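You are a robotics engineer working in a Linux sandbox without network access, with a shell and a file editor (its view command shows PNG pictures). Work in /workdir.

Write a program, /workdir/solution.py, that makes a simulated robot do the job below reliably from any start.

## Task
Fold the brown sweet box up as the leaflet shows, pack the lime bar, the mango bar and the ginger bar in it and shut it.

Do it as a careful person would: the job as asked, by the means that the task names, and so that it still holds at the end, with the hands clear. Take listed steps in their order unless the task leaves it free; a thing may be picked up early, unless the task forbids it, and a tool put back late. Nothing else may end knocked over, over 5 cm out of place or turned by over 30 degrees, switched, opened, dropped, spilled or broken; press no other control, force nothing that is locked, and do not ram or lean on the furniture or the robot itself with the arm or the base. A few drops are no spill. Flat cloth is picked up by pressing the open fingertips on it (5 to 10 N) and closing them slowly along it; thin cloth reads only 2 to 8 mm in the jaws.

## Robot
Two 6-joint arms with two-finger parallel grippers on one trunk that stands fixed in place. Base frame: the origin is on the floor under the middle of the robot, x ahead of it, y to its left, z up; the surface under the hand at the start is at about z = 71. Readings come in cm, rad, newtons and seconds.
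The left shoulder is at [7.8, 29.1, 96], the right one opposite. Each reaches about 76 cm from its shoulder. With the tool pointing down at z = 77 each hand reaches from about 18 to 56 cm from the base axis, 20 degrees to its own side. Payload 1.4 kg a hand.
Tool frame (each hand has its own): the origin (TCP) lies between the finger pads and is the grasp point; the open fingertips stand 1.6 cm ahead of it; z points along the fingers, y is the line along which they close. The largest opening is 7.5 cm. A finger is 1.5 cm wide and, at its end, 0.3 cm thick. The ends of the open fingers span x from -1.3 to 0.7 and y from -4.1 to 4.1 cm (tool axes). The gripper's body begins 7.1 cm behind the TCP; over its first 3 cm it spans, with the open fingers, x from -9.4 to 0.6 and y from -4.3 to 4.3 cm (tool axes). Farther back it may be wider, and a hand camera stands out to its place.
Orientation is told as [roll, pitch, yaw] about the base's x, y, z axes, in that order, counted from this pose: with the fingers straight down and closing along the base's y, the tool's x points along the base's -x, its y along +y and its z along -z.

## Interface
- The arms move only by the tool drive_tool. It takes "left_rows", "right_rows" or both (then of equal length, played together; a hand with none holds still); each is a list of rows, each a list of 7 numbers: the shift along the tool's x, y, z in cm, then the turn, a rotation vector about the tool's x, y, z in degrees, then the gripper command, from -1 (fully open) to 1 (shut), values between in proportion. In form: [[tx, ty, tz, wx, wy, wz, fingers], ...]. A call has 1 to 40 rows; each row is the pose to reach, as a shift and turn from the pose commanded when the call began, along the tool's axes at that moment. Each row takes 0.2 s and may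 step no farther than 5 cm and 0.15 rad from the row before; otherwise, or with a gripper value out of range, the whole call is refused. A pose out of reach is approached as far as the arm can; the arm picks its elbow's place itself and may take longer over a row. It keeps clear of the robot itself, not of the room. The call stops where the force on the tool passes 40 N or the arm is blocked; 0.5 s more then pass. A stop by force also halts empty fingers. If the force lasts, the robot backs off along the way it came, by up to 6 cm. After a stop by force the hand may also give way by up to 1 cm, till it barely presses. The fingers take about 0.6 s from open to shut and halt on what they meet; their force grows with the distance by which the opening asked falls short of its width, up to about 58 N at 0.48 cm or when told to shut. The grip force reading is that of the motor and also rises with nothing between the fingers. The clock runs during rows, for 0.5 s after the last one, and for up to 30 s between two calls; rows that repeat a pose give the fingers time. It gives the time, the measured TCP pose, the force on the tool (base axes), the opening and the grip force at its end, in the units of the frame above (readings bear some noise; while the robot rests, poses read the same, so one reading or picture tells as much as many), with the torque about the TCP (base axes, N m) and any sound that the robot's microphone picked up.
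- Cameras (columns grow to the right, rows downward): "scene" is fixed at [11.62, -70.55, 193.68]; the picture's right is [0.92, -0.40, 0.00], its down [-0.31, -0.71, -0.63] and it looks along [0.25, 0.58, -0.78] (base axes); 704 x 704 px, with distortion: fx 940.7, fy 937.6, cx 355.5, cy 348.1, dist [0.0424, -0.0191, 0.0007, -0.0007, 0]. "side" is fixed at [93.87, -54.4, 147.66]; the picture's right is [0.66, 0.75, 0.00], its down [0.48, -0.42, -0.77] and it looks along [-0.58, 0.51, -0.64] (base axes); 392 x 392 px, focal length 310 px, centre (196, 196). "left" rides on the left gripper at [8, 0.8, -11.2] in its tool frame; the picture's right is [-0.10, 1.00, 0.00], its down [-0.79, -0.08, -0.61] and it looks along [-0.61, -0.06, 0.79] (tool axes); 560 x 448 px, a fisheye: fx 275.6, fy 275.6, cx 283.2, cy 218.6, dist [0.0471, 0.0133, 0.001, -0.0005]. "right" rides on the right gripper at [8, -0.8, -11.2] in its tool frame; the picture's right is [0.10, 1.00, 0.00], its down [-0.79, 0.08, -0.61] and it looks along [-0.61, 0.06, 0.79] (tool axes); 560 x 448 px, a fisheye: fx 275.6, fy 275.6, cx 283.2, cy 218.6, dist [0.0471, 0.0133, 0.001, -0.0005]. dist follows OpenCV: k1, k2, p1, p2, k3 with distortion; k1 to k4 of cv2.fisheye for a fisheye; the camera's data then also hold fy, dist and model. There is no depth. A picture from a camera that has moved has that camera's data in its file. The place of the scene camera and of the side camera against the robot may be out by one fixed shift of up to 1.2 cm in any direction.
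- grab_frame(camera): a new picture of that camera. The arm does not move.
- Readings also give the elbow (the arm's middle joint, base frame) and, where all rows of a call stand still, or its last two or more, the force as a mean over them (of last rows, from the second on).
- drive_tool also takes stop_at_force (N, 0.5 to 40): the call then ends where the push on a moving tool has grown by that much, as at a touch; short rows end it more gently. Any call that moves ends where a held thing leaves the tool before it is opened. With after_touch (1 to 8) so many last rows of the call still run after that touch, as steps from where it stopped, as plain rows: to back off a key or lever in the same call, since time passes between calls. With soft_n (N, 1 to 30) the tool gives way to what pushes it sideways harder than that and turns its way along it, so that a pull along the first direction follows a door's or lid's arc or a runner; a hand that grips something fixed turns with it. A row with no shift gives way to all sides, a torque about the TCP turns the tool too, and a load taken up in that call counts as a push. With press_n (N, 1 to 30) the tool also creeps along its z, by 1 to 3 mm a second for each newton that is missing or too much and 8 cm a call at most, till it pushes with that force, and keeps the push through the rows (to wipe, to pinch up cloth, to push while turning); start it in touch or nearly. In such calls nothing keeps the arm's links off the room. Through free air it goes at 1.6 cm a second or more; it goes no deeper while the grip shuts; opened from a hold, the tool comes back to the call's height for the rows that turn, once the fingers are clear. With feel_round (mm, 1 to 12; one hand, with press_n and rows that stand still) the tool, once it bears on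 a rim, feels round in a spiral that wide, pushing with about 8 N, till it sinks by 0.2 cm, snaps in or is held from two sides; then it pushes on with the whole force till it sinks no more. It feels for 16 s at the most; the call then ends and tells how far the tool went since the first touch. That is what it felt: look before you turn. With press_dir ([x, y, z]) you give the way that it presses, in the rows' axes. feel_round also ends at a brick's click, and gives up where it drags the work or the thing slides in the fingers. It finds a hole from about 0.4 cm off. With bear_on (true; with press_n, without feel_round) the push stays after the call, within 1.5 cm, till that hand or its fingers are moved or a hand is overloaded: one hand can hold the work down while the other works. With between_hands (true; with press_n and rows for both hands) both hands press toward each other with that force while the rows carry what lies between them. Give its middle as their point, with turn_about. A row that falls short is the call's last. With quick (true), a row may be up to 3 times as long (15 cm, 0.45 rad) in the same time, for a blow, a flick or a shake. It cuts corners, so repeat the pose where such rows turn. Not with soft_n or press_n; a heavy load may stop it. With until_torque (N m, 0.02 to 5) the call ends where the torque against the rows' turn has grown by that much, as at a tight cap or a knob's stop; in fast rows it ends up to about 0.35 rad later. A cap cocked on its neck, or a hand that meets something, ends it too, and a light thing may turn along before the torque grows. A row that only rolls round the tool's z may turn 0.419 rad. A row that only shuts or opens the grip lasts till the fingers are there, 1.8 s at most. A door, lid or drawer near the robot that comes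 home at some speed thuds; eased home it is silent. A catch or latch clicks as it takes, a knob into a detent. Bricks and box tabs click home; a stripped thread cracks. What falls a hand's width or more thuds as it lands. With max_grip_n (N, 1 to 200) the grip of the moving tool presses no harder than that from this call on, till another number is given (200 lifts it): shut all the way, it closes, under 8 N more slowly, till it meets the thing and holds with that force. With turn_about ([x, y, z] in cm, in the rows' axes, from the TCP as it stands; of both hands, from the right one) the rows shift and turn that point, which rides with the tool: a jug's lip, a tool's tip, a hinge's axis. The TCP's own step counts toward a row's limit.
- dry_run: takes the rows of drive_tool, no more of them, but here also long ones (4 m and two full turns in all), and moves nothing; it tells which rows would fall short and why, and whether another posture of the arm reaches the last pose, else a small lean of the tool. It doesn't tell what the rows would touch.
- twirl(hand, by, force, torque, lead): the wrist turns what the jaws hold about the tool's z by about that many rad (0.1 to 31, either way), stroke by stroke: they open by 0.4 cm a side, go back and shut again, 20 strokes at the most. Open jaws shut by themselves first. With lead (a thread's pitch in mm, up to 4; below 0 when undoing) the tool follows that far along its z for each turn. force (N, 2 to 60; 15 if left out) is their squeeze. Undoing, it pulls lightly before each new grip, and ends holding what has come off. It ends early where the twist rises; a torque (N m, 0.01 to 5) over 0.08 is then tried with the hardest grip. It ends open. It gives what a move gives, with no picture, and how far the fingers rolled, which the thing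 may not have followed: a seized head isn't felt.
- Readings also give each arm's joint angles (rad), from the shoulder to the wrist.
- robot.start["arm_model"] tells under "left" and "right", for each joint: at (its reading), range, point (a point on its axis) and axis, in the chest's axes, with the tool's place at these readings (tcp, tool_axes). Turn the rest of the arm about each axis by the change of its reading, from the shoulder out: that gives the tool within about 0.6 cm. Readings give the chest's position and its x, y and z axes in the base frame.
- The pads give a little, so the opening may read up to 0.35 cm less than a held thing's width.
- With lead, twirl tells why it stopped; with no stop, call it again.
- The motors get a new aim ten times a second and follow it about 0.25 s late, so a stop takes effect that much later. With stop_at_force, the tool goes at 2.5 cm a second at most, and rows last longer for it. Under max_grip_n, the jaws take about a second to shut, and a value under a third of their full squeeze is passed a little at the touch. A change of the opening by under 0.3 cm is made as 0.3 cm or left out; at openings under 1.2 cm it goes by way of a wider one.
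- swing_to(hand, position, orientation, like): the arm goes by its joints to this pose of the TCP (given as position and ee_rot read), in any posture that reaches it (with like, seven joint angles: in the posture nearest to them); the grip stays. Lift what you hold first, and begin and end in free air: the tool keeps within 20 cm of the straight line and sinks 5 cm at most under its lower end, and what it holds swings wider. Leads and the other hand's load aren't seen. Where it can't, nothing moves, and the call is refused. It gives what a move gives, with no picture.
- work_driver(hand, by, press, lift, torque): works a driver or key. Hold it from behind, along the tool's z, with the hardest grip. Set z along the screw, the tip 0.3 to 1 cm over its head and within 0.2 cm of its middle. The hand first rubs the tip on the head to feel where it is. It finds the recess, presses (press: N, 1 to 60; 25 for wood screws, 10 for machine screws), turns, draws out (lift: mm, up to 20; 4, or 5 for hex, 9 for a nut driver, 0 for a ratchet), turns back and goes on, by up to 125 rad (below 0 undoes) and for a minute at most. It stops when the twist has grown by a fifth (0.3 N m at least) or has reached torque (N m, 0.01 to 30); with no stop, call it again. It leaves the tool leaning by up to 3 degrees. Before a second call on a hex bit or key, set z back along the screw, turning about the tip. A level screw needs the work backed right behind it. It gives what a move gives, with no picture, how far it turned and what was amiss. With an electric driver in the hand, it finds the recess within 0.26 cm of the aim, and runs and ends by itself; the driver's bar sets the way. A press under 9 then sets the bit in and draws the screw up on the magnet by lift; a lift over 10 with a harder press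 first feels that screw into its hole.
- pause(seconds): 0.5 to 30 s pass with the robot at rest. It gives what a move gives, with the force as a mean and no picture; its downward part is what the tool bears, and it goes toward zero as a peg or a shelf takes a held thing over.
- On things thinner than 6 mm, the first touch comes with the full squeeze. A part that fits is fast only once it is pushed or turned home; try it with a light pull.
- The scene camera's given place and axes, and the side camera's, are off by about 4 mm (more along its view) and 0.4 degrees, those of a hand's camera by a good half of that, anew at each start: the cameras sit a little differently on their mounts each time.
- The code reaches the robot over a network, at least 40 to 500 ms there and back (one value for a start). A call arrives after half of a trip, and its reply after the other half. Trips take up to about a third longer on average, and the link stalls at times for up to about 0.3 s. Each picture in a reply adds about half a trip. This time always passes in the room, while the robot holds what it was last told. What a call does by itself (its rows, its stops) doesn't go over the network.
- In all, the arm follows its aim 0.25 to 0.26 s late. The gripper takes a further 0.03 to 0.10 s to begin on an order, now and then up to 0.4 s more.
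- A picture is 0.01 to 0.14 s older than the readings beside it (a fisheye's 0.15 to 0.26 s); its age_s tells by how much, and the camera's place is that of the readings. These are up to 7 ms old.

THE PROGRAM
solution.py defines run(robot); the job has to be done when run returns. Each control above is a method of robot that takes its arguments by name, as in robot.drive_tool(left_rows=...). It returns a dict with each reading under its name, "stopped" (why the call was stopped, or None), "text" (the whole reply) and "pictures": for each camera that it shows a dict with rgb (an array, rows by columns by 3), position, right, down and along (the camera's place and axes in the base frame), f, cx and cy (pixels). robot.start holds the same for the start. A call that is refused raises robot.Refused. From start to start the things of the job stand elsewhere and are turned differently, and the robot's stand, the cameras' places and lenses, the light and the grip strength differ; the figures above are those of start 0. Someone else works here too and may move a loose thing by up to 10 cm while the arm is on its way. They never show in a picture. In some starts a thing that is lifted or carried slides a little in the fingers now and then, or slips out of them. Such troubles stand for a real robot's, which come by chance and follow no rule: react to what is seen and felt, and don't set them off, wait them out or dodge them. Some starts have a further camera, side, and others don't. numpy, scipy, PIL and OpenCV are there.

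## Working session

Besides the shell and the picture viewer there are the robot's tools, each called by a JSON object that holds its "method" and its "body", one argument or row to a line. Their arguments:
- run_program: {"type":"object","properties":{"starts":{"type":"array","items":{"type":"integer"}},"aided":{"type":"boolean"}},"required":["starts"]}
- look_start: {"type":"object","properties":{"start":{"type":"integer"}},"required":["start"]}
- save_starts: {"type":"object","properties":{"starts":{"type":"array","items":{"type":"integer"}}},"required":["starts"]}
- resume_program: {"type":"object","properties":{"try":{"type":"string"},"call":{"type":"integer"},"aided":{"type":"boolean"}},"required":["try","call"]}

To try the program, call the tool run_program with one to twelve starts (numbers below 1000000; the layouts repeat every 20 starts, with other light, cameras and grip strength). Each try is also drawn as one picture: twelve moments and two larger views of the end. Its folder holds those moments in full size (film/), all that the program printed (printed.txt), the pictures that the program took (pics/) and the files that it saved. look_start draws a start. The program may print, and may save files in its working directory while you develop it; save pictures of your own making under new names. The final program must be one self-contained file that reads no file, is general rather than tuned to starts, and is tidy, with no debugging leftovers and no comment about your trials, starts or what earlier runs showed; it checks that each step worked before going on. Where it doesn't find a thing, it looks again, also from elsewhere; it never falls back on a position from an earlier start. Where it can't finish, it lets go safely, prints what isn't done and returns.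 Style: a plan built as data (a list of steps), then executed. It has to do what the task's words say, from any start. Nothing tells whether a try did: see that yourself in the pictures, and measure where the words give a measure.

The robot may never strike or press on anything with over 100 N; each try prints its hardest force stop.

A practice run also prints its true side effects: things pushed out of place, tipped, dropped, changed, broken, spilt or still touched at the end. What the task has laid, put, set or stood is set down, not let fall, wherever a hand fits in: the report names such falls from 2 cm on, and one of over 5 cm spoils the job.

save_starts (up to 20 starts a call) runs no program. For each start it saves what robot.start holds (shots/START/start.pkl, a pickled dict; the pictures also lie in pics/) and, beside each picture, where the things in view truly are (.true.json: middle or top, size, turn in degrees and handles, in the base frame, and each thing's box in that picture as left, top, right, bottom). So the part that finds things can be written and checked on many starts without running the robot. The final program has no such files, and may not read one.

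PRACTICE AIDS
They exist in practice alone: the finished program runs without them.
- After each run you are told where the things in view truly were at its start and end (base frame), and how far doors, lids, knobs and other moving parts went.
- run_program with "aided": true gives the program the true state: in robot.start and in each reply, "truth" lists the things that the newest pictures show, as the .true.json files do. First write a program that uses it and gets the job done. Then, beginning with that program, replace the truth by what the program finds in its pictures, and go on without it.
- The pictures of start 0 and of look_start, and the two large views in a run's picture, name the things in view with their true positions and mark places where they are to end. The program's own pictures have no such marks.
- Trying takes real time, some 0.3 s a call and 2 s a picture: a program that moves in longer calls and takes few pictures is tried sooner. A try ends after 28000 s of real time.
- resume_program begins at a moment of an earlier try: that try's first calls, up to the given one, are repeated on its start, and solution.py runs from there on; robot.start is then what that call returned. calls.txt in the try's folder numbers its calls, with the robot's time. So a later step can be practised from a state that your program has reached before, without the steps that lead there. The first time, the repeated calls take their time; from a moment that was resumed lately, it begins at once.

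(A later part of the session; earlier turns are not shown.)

```bash
cd /workdir && cat src/n_bars.py dev/x2.py dev/harness.py dev/mk.py dev/guard.py
```

```text
# ---------------------------------------------------------------- the bars

BAR = np.array([9.6, 3.6, 1.7])
BAR_WEIGHT = 0.6
# A wrapper's colour, as the logarithms of red over green and of green over blue.
WRAPPERS = {'lime': (-0.46, 0.96), 'mango': (0.59, 1.32), 'ginger': (1.1, 0.36)}
CORNERS = np.array([(x, y, z) for x in (-0.5, 0.5) for y in (-0.5, 0.5) for z in (-0.5, 0.5)])


class Bar:
    """A bar that lies on its face or on its side."""

    def __init__(self, middle, yaw, size):
        self.middle, self.yaw, self.size = np.asarray(middle, float), yaw, size

    def corners(self):
        return self.middle + (CORNERS * self.size) @ turn(EZ, self.yaw).T


def wrapper_patches(rgb, name):
    """The outlines of the patches that have a wrapper's colour, the largest first."""
    red, green, blue = cv2.split(cv2.GaussianBlur(rgb.astype(np.float32), (0, 0), 0.8) + 5)
    colour, wanted = np.dstack([np.log(red / green), np.log(green / blue)]), np.array(WRAPPERS[name])
    depth = np.maximum(colour @ wanted / (wanted @ wanted), 1)
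    mask = np.linalg.norm((colour - depth[..., None] * wanted) * (1.3, 1), axis=2) < 0.45
    mask = cv2.morphologyEx(cv2.dilate(mask.astype(np.uint8), np.ones((2, 2))), cv2.MORPH_OPEN, np.ones((3, 3)))
    patches = cv2.findContours(mask, cv2.RETR_EXTERNAL, cv2.CHAIN_APPROX_NONE)[0]
    return [p[:, 0] - 0.5 for p in sorted(patches, key=cv2.contourArea, reverse=True)[:6] if cv2.contourArea(p) > 40]


def fit_bar(outline, eye, size, table, in_sight):
    """The bar whose shadow, cast from the camera on the outline's plane, matches it. Gives the misfit too."""
    (x, y), (a, b), yaw = cv2.minAreaRect(outline[:, :2].astype(np.float32))
    around = np.array([(cos(angle), sin(angle)) for angle in (yaw + np.add.outer([0, 90, 180, 270], [-12, 0, 12])).ravel()])
    distance = np.linalg.norm(outline.mean(0) - eye)
    reach, weight = (outline[:, :2] @ around.T).max(0) + 0.003 * distance, np.ones(len(around))

    def spans(v):
        rays = Bar(v[:3], 10 * v[3], size).corners() - eye
        return (eye + rays * (outline[0, 2] - eye[2]) / rays[:, 2:])[:, :2] @ around.T

    def misfit(v):
        over = spans(v).max(0) - reach
        return np.r_[over * np.where(over > 0, weight, 1), 0.03 * distance * (v[2] - size[2] / 2 - table - 0.6)]

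    v = np.array([x, y, table + 0.6 + size[2] / 2, (yaw + 90 * (a < b)) / 10])
    for _ in range(3):
        weight = np.where(in_sight(Bar(v[:3], 10 * v[3], size).corners()), 1, 0.02)[spans(v).argmax(0)]
        v = least_squares(misfit, v).x
    return np.sqrt((misfit(v) ** 2).sum() / weight.sum()) + (weight.mean() < 0.5), Bar(v[:3], 10 * v[3], size)


def see_bar(rig, name):
    """Where the right hand's newest picture shows a bar, or None."""
    world, arm = rig.world, rig.arms['right']
    view, (R, eye) = rig.view, arm.camera(arm.errors)
    table, (panel_R, panel_t) = world.origin[2] - HALF_CARD, world.panels()

    def in_sight(points):
        hidden = BLANK.depth(R.T @ panel_R, (panel_t - eye) @ R, (points - eye) @ R, 0)[0] > 0.5
        return (view.read(view.open, view.project((points - eye) @ R)) > 0.9) & ~hidden

    rays = [view.rays(patch) @ R.T for patch in wrapper_patches(view.picture['rgb'], name)]
    patches = [eye + ray * (table + 2 - eye[2]) / ray[:, 2:] for ray in rays if ray[:, 2].max() < -0.2]
    fits = []
    for patch in patches[:3]:
        near = [other for other in patches if np.linalg.norm(other - patch.mean(0), axis=1).max() < 10]
        for outline in [patch] + [np.vstack(near)] * (len(near) > 1):
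            for size, doubt in ((BAR, 0), (BAR[[0, 2, 1]], 0.05)):
                misfit, bar = fit_bar(outline, eye, size, table, in_sight)
                if -0.7 < bar.middle[2] - size[2] / 2 - table < 2.7:
                    fits.append((misfit + doubt, bar))
    misfit, bar = min(fits, key=lambda fit: fit[0], default=(1, None))
    rig.misfit = misfit  # DEV
    return bar if misfit < 0.3 else None


def find_bar(rig, name):
    """Looks for a bar from where the hand is, and then from one place after another."""
    world, arm = rig.world, rig.arms['right']
    for place in (None, (46, -16), world.at(0, -8, 0)[:2], (53, -22), (38, -12), (42, -28)):
        if place is not None:
            tip = np.r_[place, world.origin[2] + 12]
            views = [Way(tip, leaning(azimuth, tilt, 0), OPEN) for tilt in (12, 22) for azimuth in (70, 45)]
            rig.travel('right', rig.choose('right', [([way], -0.02 * k, way) for k, way in enumerate(views)], 'a view of the bars'), 8)
        rig.look('right')
        bar = see_bar(rig, name)
        if bar is not None:
            return bar
    raise Failed(f'the {name} bar is not to be seen')


def is_packed(world, bar):
    """Whether a bar lies on the base, clear of where the wings and the lid's flap come down."""
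    x, y, z = world.local(bar.corners()).T
    return np.abs(x).max() < 6.75 and y.min() > -4.9 and y.max() < 7 and z.min() < 0.95


def round_bar(world, bar, tilt, aslant, gap):
    """Fingers on both sides of a bar, leaning along it toward the lid and aslant away from the robot."""
    azimuth = world.yaw + 90 + wrap(2 * (bar.yaw - world.yaw - 90)) / 2
    R = turn(turn(EZ, azimuth)[:, 0], -aslant) @ leaning(azimuth, tilt, 0)
    return Way(bar.middle + (bar.size[2] / 2 - 0.95 + 1.3 * sin(aslant)) * EZ, R, gap)


def pick_bar(rig, name, bar):
    """Takes a bar up gently. Gives it as it lay, or None if the fingers do not hold it."""
    world, arm = rig.world, rig.arms['right']
    for _ in range(4):
        room = 0.8 if np.abs(world.local(bar.middle)[:2]).max() < 7 else 2.0
        options = []
        for tilt in (24, 30, 15):
            for aslant in (0, 5, 10, 15, 20):
                grasp = round_bar(world, bar, tilt, aslant, bar.size[1] + room)
                if grasp.clearance(world.rims()) > 0.1:
                    options.append(([grasp, grasp.moved(7 * EZ)], -0.015 * aslant - 0.002 * abs(tilt - 24), grasp))
        grasp = rig.choose('right', options, f'the {name} bar')
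        rig.travel('right', grasp.moved(6 * EZ), over=8)
        before, bar = bar, find_bar(rig, name)
        if np.linalg.norm(bar.middle - before.middle) < 0.8 and abs(wrap(2 * (bar.yaw - before.yaw))) < 8 and bar.size[1] == before.size[1] \
                and np.linalg.norm(rig.here('right').tip - grasp.tip) < 6.5:
            break
    grasp = grasp.moved(bar.middle - before.middle)
    print('    bar', name, bar.middle, round(bar.yaw), bar.size, round(rig.misfit, 2), truth_of(rig).get(name + ' bar'))  # DEV
    rig.move('right', [grasp.moved(2 * EZ), grasp], speed=1.5, rest=2, max_grip_n=5)
    rig.move('right', [grasp.moved(gap=0)], rest=9)
    where(rig, 'right', 'grip'); print(arm.grip)  # DEV
    held = abs(arm.opening - bar.size[1]) < 0.6
    high = grasp.moved((world.origin[2] + 5.7 + bar.size[2] / 2 - bar.middle[2]) * EZ, 0, BAR_WEIGHT * EZ)
    if held and rig.move('right', [high], speed=1.5, hitches=0) and abs(arm.opening - bar.size[1]) < 0.6:
        return bar
    rig.move('right', [Way(*arm.pose(), bar.size[1] + room)], rest=3)
    rig.move('right', [high.moved(gap=bar.size[1] + room, force=(0, 0, 0))], speed=1.5)
    return None


def lay_bar(rig, bar, x):
    """Carries the held bar low over the front wall and sets it down at its place in the box."""
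    world, arm = rig.world, rig.arms['right']

    def plan():
        options = []
        for tilt in (24, 30, 36):
            laid = round_bar(world, Bar(world.at(x, 0.9, HALF_CARD + bar.size[2] / 2), world.yaw + 90, bar.size), tilt, 0, 0)
            options.append(([laid, laid.moved(5.6 * EZ)], -0.002 * tilt, laid))
        return rig.choose('right', options, 'the inside of the box')

    arm.carried = CORNERS * (11, 4.2, 2.6) @ turn(EY, 24).T
    laid, held = plan(), True
    for _ in range(3):
        held = rig.move('right', [laid.moved(5.6 * EZ, force=BAR_WEIGHT * EZ)], speed=2.0, hitches=0)
        rig.look('right')
        before, laid = laid, plan()
        if not held or np.linalg.norm(laid.tip - before.tip) < 1.5:
            break
    arm.carried = None
    if held and abs(arm.opening - bar.size[1]) < 0.6:
        rig.move('right', [laid.moved(height * EZ, force=BAR_WEIGHT * EZ) for height in (5.6, 2.2)], speed=1.5, hitches=0)
        rig.move('right', [laid.moved(-0.1 * EZ, force=-0.5 * EZ)], speed=0.7, rest=2, hitches=0)
        where(rig, 'right', 'laid')  # DEV
    here = Way(*arm.pose(), bar.size[1] + 0.5)
    rig.move('right', [here], rest=4)
    rig.move('right', [here.moved((laid.tip[2] + height - here.tip[2]) * EZ) for height in (2, 7)], speed=1.2)
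    world.stir(0.15, 0.7)


def pack_bar(rig, name, x):
    for _ in range(5):
        bar = find_bar(rig, name)
        print('    seen', name, rig.world.local(bar.middle), round(wrap(bar.yaw - rig.world.yaw)), round(rig.misfit, 2), truth_of(rig).get(name + ' bar'))  # DEV
        if is_packed(rig.world, bar):
            return
        bar = pick_bar(rig, name, bar)
        if bar is not None:
            lay_bar(rig, bar, x)
    raise Failed(f'the {name} bar is not in the box')
def find(rig):
    rig.world.update('left',rig.world.view('left',rig.robot.start['pictures']['left'])); rig.survey('left')
def park(rig,h): rig.park(h)
def survey(rig,h): rig.survey(h)
def home(rig):
    w=rig.world; P=('wall top','inner wall','front wall')
    def pinch(x,side,gap,z=1.8):
        way=facing(w,np.sign(rig.last.R[1,1]),-7.2,z,0,1.1,0,0,x).moved(gap=gap); way.R=turn(w.axes[:,1],-side)@way.R; return way
    rig.move('right',[pinch(0,0,1.8)],rest=3,max_grip_n=6)
    rig.guide('right',[pinch(-2,20,1.8),pinch(-3.5,40,1.8)],4,speed=0.8,spin=0.06)
    rig.move('right',[Way(*rig.arms['right'].pose(),0)],rest=7); where(rig,'right')
    rig.lift_off('left',6)
    for p,a,s in (('front wall',90.5,1),('wall top',58,2),('inner wall',121,2),('left side',88,1),('right side',88,1),('left front ear',90,1),('right front ear',90,1)): w.expect(p,a,s)
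    w.stir(0.6,2,0.5)
    def top(): return Way(w.at(5.5,-6.55,5.2),leaning(w.yaw-90,25,-45),0)
    rig.travel('left',top().moved(3*EZ+2*w.axes[:,1])); rig.look('left')
    rig.guide('left',[top().moved(1.5*EZ),top().moved(0.5*EZ)],2,speed=0.8); rig.look('left'); way=top()
    rig.last=way
def home2(rig):
    w=rig.world; way=rig.last.moved(-0.3*w.axes[:,1]); P=('wall top','inner wall','front wall'); a=rig.arms['right']
    here=Way(*a.pose(),0)
    def jaws(g,**k): rig.move('right',[here.moved((g-0.9)/2*w.axes[:,1],gap=g)],rest=4,**k); print('jaws',g,a.opening,a.grip,end=''); peek(rig,'left',*P)
    rig.move('left',[way.moved(-0.1*EZ,force=-3*EZ)],speed=0.8,rest=3)
    jaws(1.5); jaws(2.2)
    for f in (3,7,11,15,19,23):
        rig.move('left',[way.moved(-0.2*EZ,force=-f*EZ)],speed=0.8,rest=3); print(f,a.opening,a.grip,end=''); where(rig,'left'); peek(rig,'left',*P)
    jaws(1.8,max_grip_n=30); jaws(1.4); jaws(1.05); jaws(0.5); jaws(4)
    rig.lift_off('left',5); peek(rig,'left',*P)
def leave(rig):
    w=rig.world
    rig.park('left'); rig.lift_off('right',7); rig.park('right')
    for p,a in (('front wall',89.5),('wall top',78),('inner wall',101),('left side',88.7),('right side',88.7),('left front ear',89.6),('right front ear',89.6)): w.lock(p,a)
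    w.stir(0.6,2,1); rig.survey('left')
P=(40.5,17.5,-10); Q=(42,11.5,-12)
STEPS=[('find',find),
 ('side',fold_flap,'left side',77,141,(46,17.5,0,8,90)),
 ('slide',slide_box,*P),
 ('far',fold_flap,'right side',77,141,P),
 ('iw',fold_flap,'inner wall',25,59,P),
 ('parkl',park,'left'),
 ('surv',survey,'right'),
 ('holdr',hold_down,'right',-2.5,75,36,90,14),
 ('lbe',fold_ear,'left','left back ear'),
 ('rbe',fold_ear,'left','right back ear'),
 ('gor',let_go,'right'),
 ('holdl',hold_down,'left',2.5,-90,33,180,20),
 ('lfe',fold_ear,'right','left front ear'),
 ('rfe',fold_ear,'right','right front ear'),
 ('up',crease_inner_wall),
 ('lift',crease_front_wall),
 ('raise',raise_front),
 ('parkr',park,'right'),
 ('offl',lambda rig: rig.lift_off('left',9)),
 ('drag',place_box,40,10.5,-10),
 ('holdl2',hold_down,'left',4.2,-90,38,180,14),
 ('roll',roll_front),
 ('home',home),
 ('home2',home2),
 ('end',leave),
 ('tuck',fold_flap,'right lid wing',87,166,Q),
 ('lwing',fold_flap,'left lid wing',87,166,Q),
 ('flap',fold_flap,'lid flap',54,113,Q),
 ('fin',park,'left'),
 ('holdr2',hold_down,'right',1,75,36,90,14),
 ('liftlid',lift_lid),
 ('back',raise_back),
 ('gor2',let_go,'right'),
 ('last',park,'left'),
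 ('lime',pack_bar,'lime',4.25),
 ('mango',pack_bar,'mango',0),
 ('ginger',pack_bar,'ginger',-4.25),
 ('packed',tuck_in),
 ('press',press_lid),
]
def main(rig):
    names=[s[0] for s in STEPS]
    for name,f,*a in STEPS[names.index(FROM) if FROM else 0:]:
        snap(rig,name)
        if name==UNTIL: return
        f(rig,*a)
    snap(rig,'done')


# ================= dev harness
import pickle, base64, time, zlib
np.set_printoptions(precision=2, suppress=True, linewidth=170)
class Proxy:
    def __init__(s, robot, n0):
        s.tried = -99; s.r, s.n, s.log, s.start, s.Refused, s.truth = robot, n0, [], robot.start, robot.Refused, robot.start.get('truth')
    def __getattr__(s, name):
        f = getattr(s.r, name)
        def call(**k):
            r = f(**k); s.n += 1; s.t = r.get('time_s')
            if r.get('truth'): s.truth = r['truth']
            s.log.append((s.n, name, k, {a: b for a, b in r.items() if a not in ('pictures', 'text')}))
            odd = [f'{a}={str(r[a])[:90]}' for a in r if not a.startswith(('left_', 'right_', 'chest')) and a not in ('stopped', 'text', 'time_s', 'truth', 'pictures', 'taken') and 'allow' not in a and 'stop' not in a]
            if r.get('stopped') or odd: print(f'   #{s.n}', (r.get('stopped') or '').replace('; the commanded pose is now the measured one', '').replace('stopped in ', 'STOP '), *odd)
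            return r
        return call
def short(n): return ''.join(w[0] for w in n.split()) if ' ' in n else n
def truth_of(rig): return {t['name'].replace('brown sweet box', '').strip(): t for t in rig.robot.truth or []}
LOOKS = []
_update = World.update
def _upd(self, hand, picture):
    rig = RIG[0]; rob = rig.robot
    LOOKS.append((rob.n, hand, pickle.dumps(self), rob.truth))
    _fit = World.fit; got = []
    def fit(s, h, v): got.append(_fit(s, h, v)); return got[-1]
    World.fit = fit
    try: ok = _update(self, hand, picture)
    finally: World.fit = _fit
    f, moved = got[-1]; T = truth_of(rig); b = T.get(''); out = []
    for n in BLANK.names[1:]:
        a, t = self.angle(n), T.get(n, {}).get('now')
        if abs(a) > 2 or (t and abs(t) > 2):
            if VERBOSE or self.doubt(n) > 4 or (t is not None and abs(t - a) > 3.5) or abs(a - LAST.get(n, 0)) > 3:
                out.append(f"{short(n)} {a:.0f}" + (f"~{self.doubt(n):.0f}" if self.doubt(n) > 2 else '') + (f"/{t:.0f}" if t is not None else ''))
        LAST[n] = a
    e = '' if not b else f" err({self.x[0]-b['centre'][0]:.1f} {self.x[1]-b['centre'][1]:.1f} {self.x[2]-b['centre'][2]:.1f} {self.yaw-b['yaw']:.0f} t{b.get('tilt')})"
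    print(f"  #{rob.n} {hand[0]} {'' if ok else 'NOT SEEN '}{'WIDE ' if moved else ''}{f.share:.2f}/{f.seen:.0f} box {self.x[0]:.1f} {self.x[1]:.1f} {self.yaw:.0f}{e}", *out)
    return ok
World.update = _upd
RIG, LAST, VERBOSE, SNAPS = [None], {}, False, {}
def snap(rig, name):
    r = rig.take(rig.robot.pause(seconds=0.5)); rob = rig.robot; rig.robot = None; rig.view = None
    SNAPS[rob.n] = (name, pickle.dumps(rig.__dict__), [r['time_s'], *r['left_position'], *r['right_position']]); rig.robot = rob
    print(f'== {name} @{rob.n} t={r["time_s"]}')
    finish()
FROM = None
def begin(robot):
    global FROM
    r = robot.start
    if r.get('time_s', 0) > 0.1:
        key = np.array([r['time_s'], *r['left_position'], *r['right_position']])
        n, FROM, k, blob = min(STATES, key=lambda s: np.abs(key - s[2]).sum()); print('resumed', FROM, n, 'mismatch', np.abs(key - k).max().round(2))
        rig = Rig.__new__(Rig); rig.__dict__.update(Loader(io.BytesIO(zlib.decompress(base64.b64decode(blob)))).load()); rig.robot = Proxy(robot, n)
        rig.__dict__.setdefault('holds', {}); rig.__dict__.setdefault('clicks', 0); rig.world.__dict__.setdefault('locked', np.zeros(14, bool))
        for a in rig.arms.values(): a.__dict__.setdefault('adrift', False); a.__dict__.setdefault('carried', None)
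    else: rig = Rig(Proxy(robot, 0))
    RIG[0] = rig; return rig
import io, sys, types
class Loader(pickle.Unpickler):
    def find_class(s, m, n): return globals()[n] if n in ('Arm', 'World', 'Way', 'Rig') else super().find_class(m, n)
_m = types.ModuleType('boxdev'); sys.modules['boxdev'] = _m
for _c in (Arm, World, Way, Rig): _c.__module__ = 'boxdev'; setattr(_m, _c.__name__, _c)
def finish():
    pickle.dump(dict(log=RIG[0].robot.log, looks=LOOKS, snaps=SNAPS, moves=MOVES), open('dev.pkl', 'wb'))
MOVES = []
_move = Rig.move
def _mv(self, hand, ways, *a, **k):
    arm = self.arms[hand]; q0, c0 = arm.q.copy(), arm.command.copy(); r = _move(self, hand, ways, *a, **k)
    MOVES.append(dict(n=self.robot.n, hand=hand, q0=q0, c0=c0, q=arm.q.copy(), c=arm.command.copy(), aim=arm.aim.copy(), load=arm.load.copy(), g=arm.weight(arm.q), ok=r)); return r
Rig.move = _mv
def where(rig, hand, tag=''):
    tip, R = rig.arms[hand].pose(); w = rig.world; a = rig.arms[hand]
    print(f'    {tag} {hand[0]} tip', w.local(tip), 'z', R[:, 2] @ w.axes, 'dq', np.degrees(a.q - a.aim).round(1), 'gap', a.opening)
def run(robot):
    import contextlib, traceback
    with open('out.txt', 'w', buffering=1) as f, contextlib.redirect_stdout(f):
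        rig = begin(robot)
        try: main(rig)
        except Exception: traceback.print_exc(limit=-3, file=f)
        finally: finish()
def peek(rig, hand, *panels):
    T = truth_of(rig)
    if any(p not in T for p in panels) and rig.robot.truth and getattr(rig.robot, 'tried', -99) < rig.robot.n - 12: rig.picture(hand); rig.robot.tried = rig.robot.n; T = truth_of(rig)
    print(f'    #{rig.robot.n} true', {short(n): t['now'] for n, t in T.items() if abs(t.get('now', 0)) > 1.5 and (not panels or n in panels or abs(t['now'] - rig.world.angle(n)) > 4)})
def tell(rig,hand,panel,tag=''):
    T=truth_of(rig); a=rig.arms[hand]; tip,R=a.pose(); w=rig.world; i=BLANK.index[panel]
    out=w.axes@BLANK.out[i]; o=w.at(*BLANK.pivot[i]); c=R[:,1]*np.sign(R[:,1]@out)
    inner,outer=tip-c*a.opening/2-o,tip+c*a.opening/2-o
    r=[l for l in rig.robot.log if hand+'_gripper_force' in l[3]][-1][3]
    print(f"   #{rig.robot.n} {np.round(tag,2) if not isinstance(tag,str) else tag} tilt {np.degrees(np.arcsin(c[2])):.1f} in {inner@out:.2f} gap {a.opening:.2f} G {r[hand+'_gripper_force']} a {T.get(panel,{}).get('now')}")
#!/usr/bin/env python3
"""mk.py exp.py [RUNprefix:stepname ...] ; env LIMIT UNTIL"""
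import sys,glob,pickle,base64,zlib,os,py_compile
os.chdir('/workdir')
s=''.join(open(f).read() for f in sorted(glob.glob('src/*.py')))
states=[]
for a in sys.argv[2:]:
    run,step=a.split(':')
    for f in glob.glob(f'runs/{run}/dev.pkl') or sorted(glob.glob(f'runs/{run}*/dev.pkl')):
        for n,(name,blob,key) in pickle.load(open(f,'rb'))['snaps'].items():
            if name==step: states.append((n,name,key,base64.b64encode(zlib.compress(blob)).decode())); print(f.split('/')[1],n,name)
s+='UNTIL=%r\n'%os.environ.get('UNTIL')
s+=f'STATES={states!r}\n'+open('dev/harness.py').read()+open(sys.argv[1]).read()+'\n'+open('dev/guard.py').read().replace('LIMIT_S',os.environ.get('LIMIT','600'))
open('solution.py','w').write(s); py_compile.compile('solution.py',doraise=True)
def _guarded(inner, wall=LIMIT_S):
    def run(robot):
        import threading, os, sys, traceback, time
        main = threading.get_ident(); t0 = time.time()
        def stop():
            print('WATCHDOG'); traceback.print_stack(sys._current_frames()[main], file=sys.stdout); sys.stdout.flush(); os._exit(3)
        t = threading.Timer(wall, stop); t.daemon = True; t.start()
        try: inner(robot)
        finally: t.cancel(); print('real s', round(time.time() - t0), 'cpu', round(time.process_time()))
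    return run
run = _guarded(run)
```

```bash
cd /workdir && cat src/d_fit.py; ls dev; ls runs | tail -30
```

```text
# ---------------------------------------------------------------- fitting the box to a picture

class View:
    """A picture of a hand camera. Points are given in the camera's axes."""

    def __init__(self, picture, covers=()):
        self.picture = picture
        self.rgb = cv2.GaussianBlur(picture['rgb'].astype(np.float32), (0, 0), 0.7)
        red, green, blue = cv2.split(cv2.GaussianBlur(self.rgb, (0, 0), 0.8) + 3)
        warm, yellow = np.log(red / green), np.log(green / blue)
        card = (warm > 0.02) & (warm < 0.42) & (yellow > 0.17) & (yellow > 0.95 * warm)
        level = np.percentile(red[card], 70) if card.sum() > 2000 else 150
        blocked = (red < 0.42 * level) & (yellow + warm < 0.4) | (red < 0.2 * level)
        self.card = (card & (red > 0.2 * level)).astype(np.float32)
        self.open = np.ones_like(red)
        for points in covers:
            ahead = points[unit(points)[:, 2] > 0.15]
            if len(ahead) > 2:
                cv2.fillConvexPoly(self.open, cv2.convexHull(self.project(ahead).astype(np.int32)), 0)
        self.free = self.open * ~blocked
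        self.tan, self.hue = ((self.rgb[..., 1] - k * self.rgb[..., 2]).clip(0) + 0.07 * level for k in (0.55, 0.88))
        self.chroma = ((green + 3) ** 2 / (red + 3) / (blue + 3)) ** 1.2

    def project(self, points):
        p, k = self.picture, self.picture['dist']
        radius = np.hypot(points[..., 0], points[..., 1]) + 1e-9
        angle = np.arctan2(radius, points[..., 2]).clip(0, 1.45)
        a2 = angle * angle
        scale = angle * (1 + a2 * (k[0] + a2 * (k[1] + a2 * (k[2] + a2 * k[3])))) / radius
        return points[..., :2] * scale[..., None] * (p['f'], p.get('fy', p['f'])) + (p['cx'], p['cy'])

    def rays(self, pixels):
        p, k = self.picture, self.picture['dist']
        flat = (pixels - (p['cx'], p['cy'])) / (p['f'], p.get('fy', p['f']))
        angles = np.linspace(0, 1.45, 100)
        angle = np.interp(np.linalg.norm(flat, axis=1), angles * np.polyval([*k[3::-1], 1], angles ** 2), angles)
        return np.column_stack([unit(flat) * np.sin(angle)[:, None], np.cos(angle)])

    @staticmethod
    def read(image, pixels):
        flat = pixels.reshape(len(pixels), -1, 2).astype(np.float32)
        return cv2.remap(image, flat, None, cv2.INTER_LINEAR).reshape(pixels.shape[:-1])


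class Edges:
    """The edges of the box that a view should show.

    Faces that look up are bright and upright ones mostly dark, which tells the sense of most steps across them.
    """

    def __init__(self, view, R0, t0, angles, panels=None):
        B = BLANK
        R, t = B.fold(R0, t0, angles)
        side = -np.sign(np.einsum('ki,ki->k', R[:, :, 2], t))
        faces = R[:, :, 2] * side[:, None]
        light = (faces @ R0[:, 2]).clip(0, 1)
        pick = np.arange(len(B.owner)) if panels is None else np.flatnonzero(panels[B.owner])
        owner, crease, parent = B.owner[pick], B.crease[pick], B.parent[B.owner[pick]]
        middle = np.einsum('nij,nj->ni', R[owner], B.points[pick]) + t[owner]
        out, face = np.einsum('nij,nj->ni', R[owner], B.normals[pick]), faces[owner]
        along = cross(out, face)
        aside = unit(cross(middle, along))
        aside *= np.sign((aside * (out - 0.05 * face)).sum(1))[:, None]
        face_seen, cut_seen = (aside * out).sum(1), -(aside * face).sum(1) * ~crease
        fold = crease & (side[parent] == side[owner])
        corner = (face + faces[parent]) / (1 + (face * faces[parent]).sum(1)).clip(0.5)[:, None]
        near = middle + HALF_CARD * np.where(fold[:, None], corner, np.where(crease[:, None], aside, face))
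        far = np.where(crease[:, None], near, middle - HALF_CARD * face)
        ahead, met = (part.reshape(3, -1) for part in B.depth(
            R, t, np.vstack([near - 0.1 * aside, near + 0.4 * aside, far + 0.15 * aside]), np.tile(owner, 3)))
        own, rim, behind = light[owner], 0.75 * (out @ R0[:, 2]).clip(0, 1), np.where(np.isinf(ahead), 0.2, light[met])
        cut, alone = cut_seen > 0.25, np.isinf(ahead[1]) & (np.isinf(ahead[2]) | ~crease)
        first = (ahead[0] < 0.3) & (face_seen > 0.08) & ((ahead[1] < 0.3) | fold & (met[1] == parent))
        first &= cut | alone | (np.abs(own - behind[1]) > 0.45) & np.isfinite(ahead[1]) & (fold | (ahead[0] < 0))
        second = (cut_seen > 0.4) & (ahead[2] < -0.3) & (np.isfinite(ahead[2]) | (own < 0.45))
        points = np.vstack([near, far])
        pixels = view.project(points)
        shown = np.r_[first, second] & (np.abs(pixels - (280, 224)) < (274, 218)).all(1) & (unit(points)[:, 2] > 0.5)
        keep, step = np.flatnonzero(shown) % len(pick), np.r_[own - np.where(cut, rim, behind[1]), rim - behind[2]][shown]
        self.outline = np.r_[alone & ((own >= 0.45) | (cut_seen <= 0.4)), np.isinf(ahead[2])][shown]
        self.sure = self.outline | np.r_[~cut, np.zeros(len(pick), bool)][shown]
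        self.signed, self.edge = np.abs(step) > 0.25, np.r_[B.edge[pick], 200 + B.edge[pick]][shown]
        self.points, self.pixels, self.owner = points[shown], pixels[shown], owner[keep]
        self.aside = aside[keep] * np.where(self.outline | (step > -0.25), 1, -1)[:, None]
        self.signed &= ~self.outline | (step > 0)
        self.along = (view.project(self.points + 0.02 * along[keep]) - self.pixels) / 0.02
        self.normal = unit(self.along[:, ::-1] * (1, -1))
        scale = ((view.project(self.points + 0.02 * self.aside) - self.pixels) * self.normal).sum(1) / 0.02
        self.normal *= np.sign(scale)[:, None]
        self.scale = np.abs(scale)
        self.weight = np.minimum(1, np.linalg.norm(self.along, axis=1) / 8)
        self.view, self.R, self.t = view, R, t

    def jacobian(self):
        """Pixels across each edge for a shift and a turn of the box, in its axes, and for each crease."""
        B, R, t = BLANK, self.R, self.t
        force = self.aside * self.scale[:, None]
        axes = np.einsum('kij,kj->ki', R, B.axis)[1:]
        pivots = (np.einsum('kij,kj->ki', R, B.pivot) + t)[1:]
        moment = cross(self.points, force)
        creases = (moment @ axes.T - force @ cross(axes, pivots).T) * B.below[1:, self.owner].T
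        return np.hstack([force @ R[0], cross(self.points - t[0], force) @ R[0], creases])

    def search(self, image, reach, count=4):
        """The strongest steps across each edge: their offsets and strengths, and whether the edge is in sight."""
        view, offsets = self.view, np.arange(-2 * reach - 6, 2 * reach + 11) / 2
        line = self.pixels[:, None] + offsets[:, None] * self.normal[:, None]
        tan = sum(view.read(image, line + k * self.along[:, None]) for k in (-0.2, -0.1, 0, 0.1, 0.2))
        card, free = view.read(view.card, line), view.read(view.free, line)
        inner, outer = tan[:, 3:-11], tan[:, 7:-7]
        rise = np.where(self.signed[:, None] | (image is not view.tan), inner - outer, np.abs(inner - outer))
        step = rise / (inner + outer + 1e-3)
        before, here, after = rise[:, :-2], rise[:, 1:-1], rise[:, 2:]
        strength = ((step[:, 1:-1] - 0.025) / 0.09).clip(0, 1.3) * (here >= before) * (here > after)
        strength *= card[:, 1:-15] * np.maximum(free[:, 15:-1], free[:, 12:-4])
        place = offsets[6:-10] + 0.25 * (before - after) / np.minimum(before - 2 * here + after, -1e-6)
        best = np.argsort(-strength * (1 - 0.3 * np.abs(offsets[6:-10]) / reach), 1)[:, :count]
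        middle = 2 * reach + 6
        in_sight = free[:, middle - 5] * np.maximum(free[:, middle + 9], free[:, middle + 6]) > 0.5
        strength = np.take_along_axis(strength, best, 1)
        return np.take_along_axis(place, best, 1) * (strength > 0), strength, in_sight

    def support(self, width=1.3):
        """How well the picture bears out each edge, from 0 to 1, and whether it is in sight."""
        if len(self.pixels) == 0:
            return np.zeros(0), np.zeros(0, bool)
        support = 0
        for image in (self.view.tan, self.view.hue, self.view.chroma):
            place, strength, in_sight = self.search(image, 4, 2)
            support = np.maximum(support, (strength.clip(0, 1) * np.exp(-0.5 * (place / width) ** 2)).max(1))
        return support, in_sight

    def score(self, width=1.3):
        if len(self.pixels) == 0:
            return 0.0
        support, in_sight = self.support(width)
        card_beyond = self.view.read(self.view.card, self.pixels + 5 * self.normal)
        merit = np.where(self.outline, support - 0.35 - 0.5 * card_beyond, 0.6 * (support - 0.25))
        return float((self.weight * in_sight * merit).sum())


class Fit:
    """The box in a view. Its unknowns are a shift, a turn and the creases' angles, counted from a first guess."""

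    def __init__(self, view, R0, t0, angles, spread):
        self.view, self.R0, self.t0, self.angles0 = view, R0, t0, angles
        self.spread, self.prior = spread, np.linalg.inv(spread)
        self.x = np.zeros(len(spread))
        self.information = np.zeros_like(spread)

    def state(self, x=None):
        x = self.x if x is None else x
        return self.R0 @ exp_rot(x[3:6]), self.t0 + self.R0 @ x[:3], self.angles0 + np.r_[0, np.degrees(x[6:])]

    def edges(self, x=None, panels=None):
        return Edges(self.view, *self.state(x), panels)

    def refine(self, spread, panels=None, tries=1):
        """Pulls the edges onto the steps that lie within the given spread, from several beginnings."""
        edges = self.edges(panels=panels)
        if len(edges.pixels) < 10:
            return
        J = edges.jacobian()
        wide = np.sqrt(np.einsum('ni,ij,nj->n', J, spread, J))
        reach = int(np.clip(2.5 * np.percentile(wide, 85), 4, 40))
        by_light, by_colour = edges.search(self.view.tan, reach), edges.search(self.view.chroma, reach, 2)
        place = np.hstack([by_light[0], by_colour[0]])
        strength = np.hstack([by_light[1], 0.5 * by_colour[1] * edges.outline[:, None]])
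        share = edges.weight / (1 + np.bincount(edges.edge)[edges.edge] / 5)
        noise = 0.25 + 0.015 * edges.scale
        d = np.random.default_rng(0).standard_normal((tries, len(spread))) @ np.linalg.cholesky(spread).T
        d[0] = 0
        first = np.clip(np.median(wide) / (2 if tries > 1 else 1), 1.5, 7)
        for width in np.r_[np.geomspace(first, 1.0, 7), 0.8]:
            miss = place - (d @ J.T)[..., None]
            liking = strength * np.exp(-0.5 * (miss / width) ** 2)
            miss = np.take_along_axis(miss, liking.argmax(2)[..., None], 2)[..., 0]
            liking = liking.max(2).clip(0, 1)
            w = liking * share / (noise ** 2 + (width - 0.8) ** 2)
            information = (J.T * w[:, None]) @ J
            pull = (w * miss) @ J - (self.x + d) @ self.prior
            d += np.linalg.solve(information + self.prior, pull[..., None])[..., 0]
        cost = np.einsum('mi,ij,mj->m', self.x + d, self.prior, self.x + d)
        best = np.argmax(liking @ edges.weight - 0.5 * cost)
        self.x, self.information = self.x + d[best], information[best]

    def left_over(self):
        return np.linalg.inv(self.information + self.prior)

    def swing(self, panel):
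        """Tries all likely angles of one crease. Tells whether one of them stands out."""
        k = 5 + panel
        sigma, angles = np.sqrt(self.spread[k, k]), np.radians(np.arange(-9, 180, 1.5) - self.angles0[panel])
        angles, expected = angles[np.abs(angles) < 4 * sigma], self.edges(panels=BLANK.below[panel])
        if expected.weight @ expected.support()[1] < 3:
            return False
        merits = np.array([self.edges(np.r_[self.x[:k], angle, self.x[k + 1:]], BLANK.below[panel]).score(1.8)
                           for angle in angles]) - 0.4 * (angles / sigma) ** 2
        best = np.argmax(merits)
        clear = merits[best] > merits[np.abs(angles - angles[best]) > 0.14].max(initial=0) + 1.5
        self.x[k] = angles[best] if clear else 0
        return clear

    def places(self):
        """The likeliest places of the box on the table, far round the first guess."""
        edges = self.edges()
        R, t, angles = self.state()
        flat_R, flat_t = BLANK.fold(np.eye(3), np.zeros(3), angles)
        pick = np.flatnonzero(~BLANK.crease | (angles[BLANK.owner] > 30))[::3]
        owner = BLANK.owner[pick]
        points = np.einsum('nij,nj->ni', flat_R[owner], BLANK.points[pick]) + flat_t[owner]
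        along = np.einsum('nij,nj->ni', flat_R[owner], cross(EZ, BLANK.normals[pick]))
        shifts = np.array([(x, y, 0) for x in np.arange(-14, 14.1) for y in np.arange(-14, 14.1)])
        tan, found = cv2.GaussianBlur(self.view.tan * (0.7 + 0.3 * self.view.card), (0, 0), 1.5), []
        for yaw in np.arange(-44, 45, 4.0):
            Q = R @ turn(EZ, yaw)
            aside = unit(cross(points @ Q.T + t, along @ Q.T))
            aside *= np.sign((aside * (np.einsum('nij,nj->ni', flat_R[owner], BLANK.normals[pick]) @ Q.T)).sum(1))[:, None]
            outline = np.isinf(BLANK.depth(Q @ flat_R, flat_t @ Q.T + t, points @ Q.T + t + 0.8 * aside, -1)[0])
            where = (points @ Q.T)[outline] + (t + shifts @ R.T)[:, None]
            inner, outer = (self.view.project(where + k * aside[outline]) for k in (-0.8, 0.8))
            a, b = self.view.read(tan, inner), self.view.read(tan, outer)
            step = np.tanh(8 * (a - b) / (a + b + 1e-3))
            in_sight = self.view.read(self.view.free, inner) * self.view.read(self.view.free, outer)
            score = (in_sight * (np.minimum(step, self.view.read(self.view.card, inner)) - 0.3)).sum(1)
            found += [(score[i], np.r_[shifts[i], 0, 0, np.radians(yaw)]) for i in np.argsort(-score)[:3]]
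        best = []
        for _, x in sorted(found, key=lambda item: -item[0]):
            if len(best) < 4 and all(np.abs((x - y) * (1, 1, 1, 1, 1, 16)).max() > 1.5 for y in best):
                best.append(x)
        return best

    def solve(self):
        """Fits the panels that are well known first, then finds the others. Gives the share of the outline seen."""
        loose = [i for i in range(1, len(BLANK.names)) if self.spread[5 + i, 5 + i] > np.radians(4) ** 2]
        firm = ~BLANK.below[loose].any(0)
        self.refine(self.spread, firm, tries=40)
        if loose:
            self.refine(4 * self.left_over(), firm)
        found = {panel: self.swing(panel) for panel in loose + (loose if len(loose) > 1 else [])}
        known = ~BLANK.below[[panel for panel in loose if not found[panel]]].any(0)
        near = self.left_over() * 4
        near = np.linalg.inv(np.linalg.inv(near) + np.diag([0] * 6 + [np.radians(2.5) ** -2] * (len(near) - 6)))
        self.refine(near, known, tries=12)
        self.refine(self.left_over(), known)
        edges = self.edges(panels=known)
        support, in_sight = edges.support()
        weight = edges.weight * in_sight * np.where(edges.outline, 1, edges.sure * (0.25 + 0.5 * support))
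        self.seen, self.share = weight.sum(), (weight * support).sum() / (weight.sum() + 5)
        self.merit = (weight * (support - 0.4)).sum()
        return self
bench.py
bench2.py
bench3.py
d_fit_old.py
e1.py
e10.py
e11.py
e12.py
e2.py
e3.py
e4.py
e5.py
e6.py
e7.py
e8.py
e9.py
e_world_old.py
ev.py
guard.py
harness.py
kin.py
lg.py
lib.py
mk.py
mk.sh
mock.py
model.py
o.sh
p.sh
pics.py
sheet.py
st.py
t1.py
t10.py
t11.py
t12.py
t13.py
t14.py
t15.py
t16.py
t17.py
t18.py
t19.py
t2.py
t20.py
t21.py
t22.py
t23.py
t24.py
t25.py
t26.py
t27.py
t28.py
t29.py
t3.py
t4.py
t5.py
t6.py
t7.py
t8.py
t9.py
util.py
vis0.py
x1.py
x2.py
x3.py
x4.py
x5.py
x6.py
x7.py
xcal.py
xlib.py
041_start16
042_start1
043_start1
044_start1
045_start1
046_start1
047_start1
048_start1
049_start1
050_start1
051_start1
052_start1
053_start1
054_start1
055_start1
056_start1
057_start1
058_start1
059_start1
060_start1
061_start1
062_start1
063_start1
064_start1
065_start1
066_start1
067_start1
068_start1
069_start1
070_start1
```

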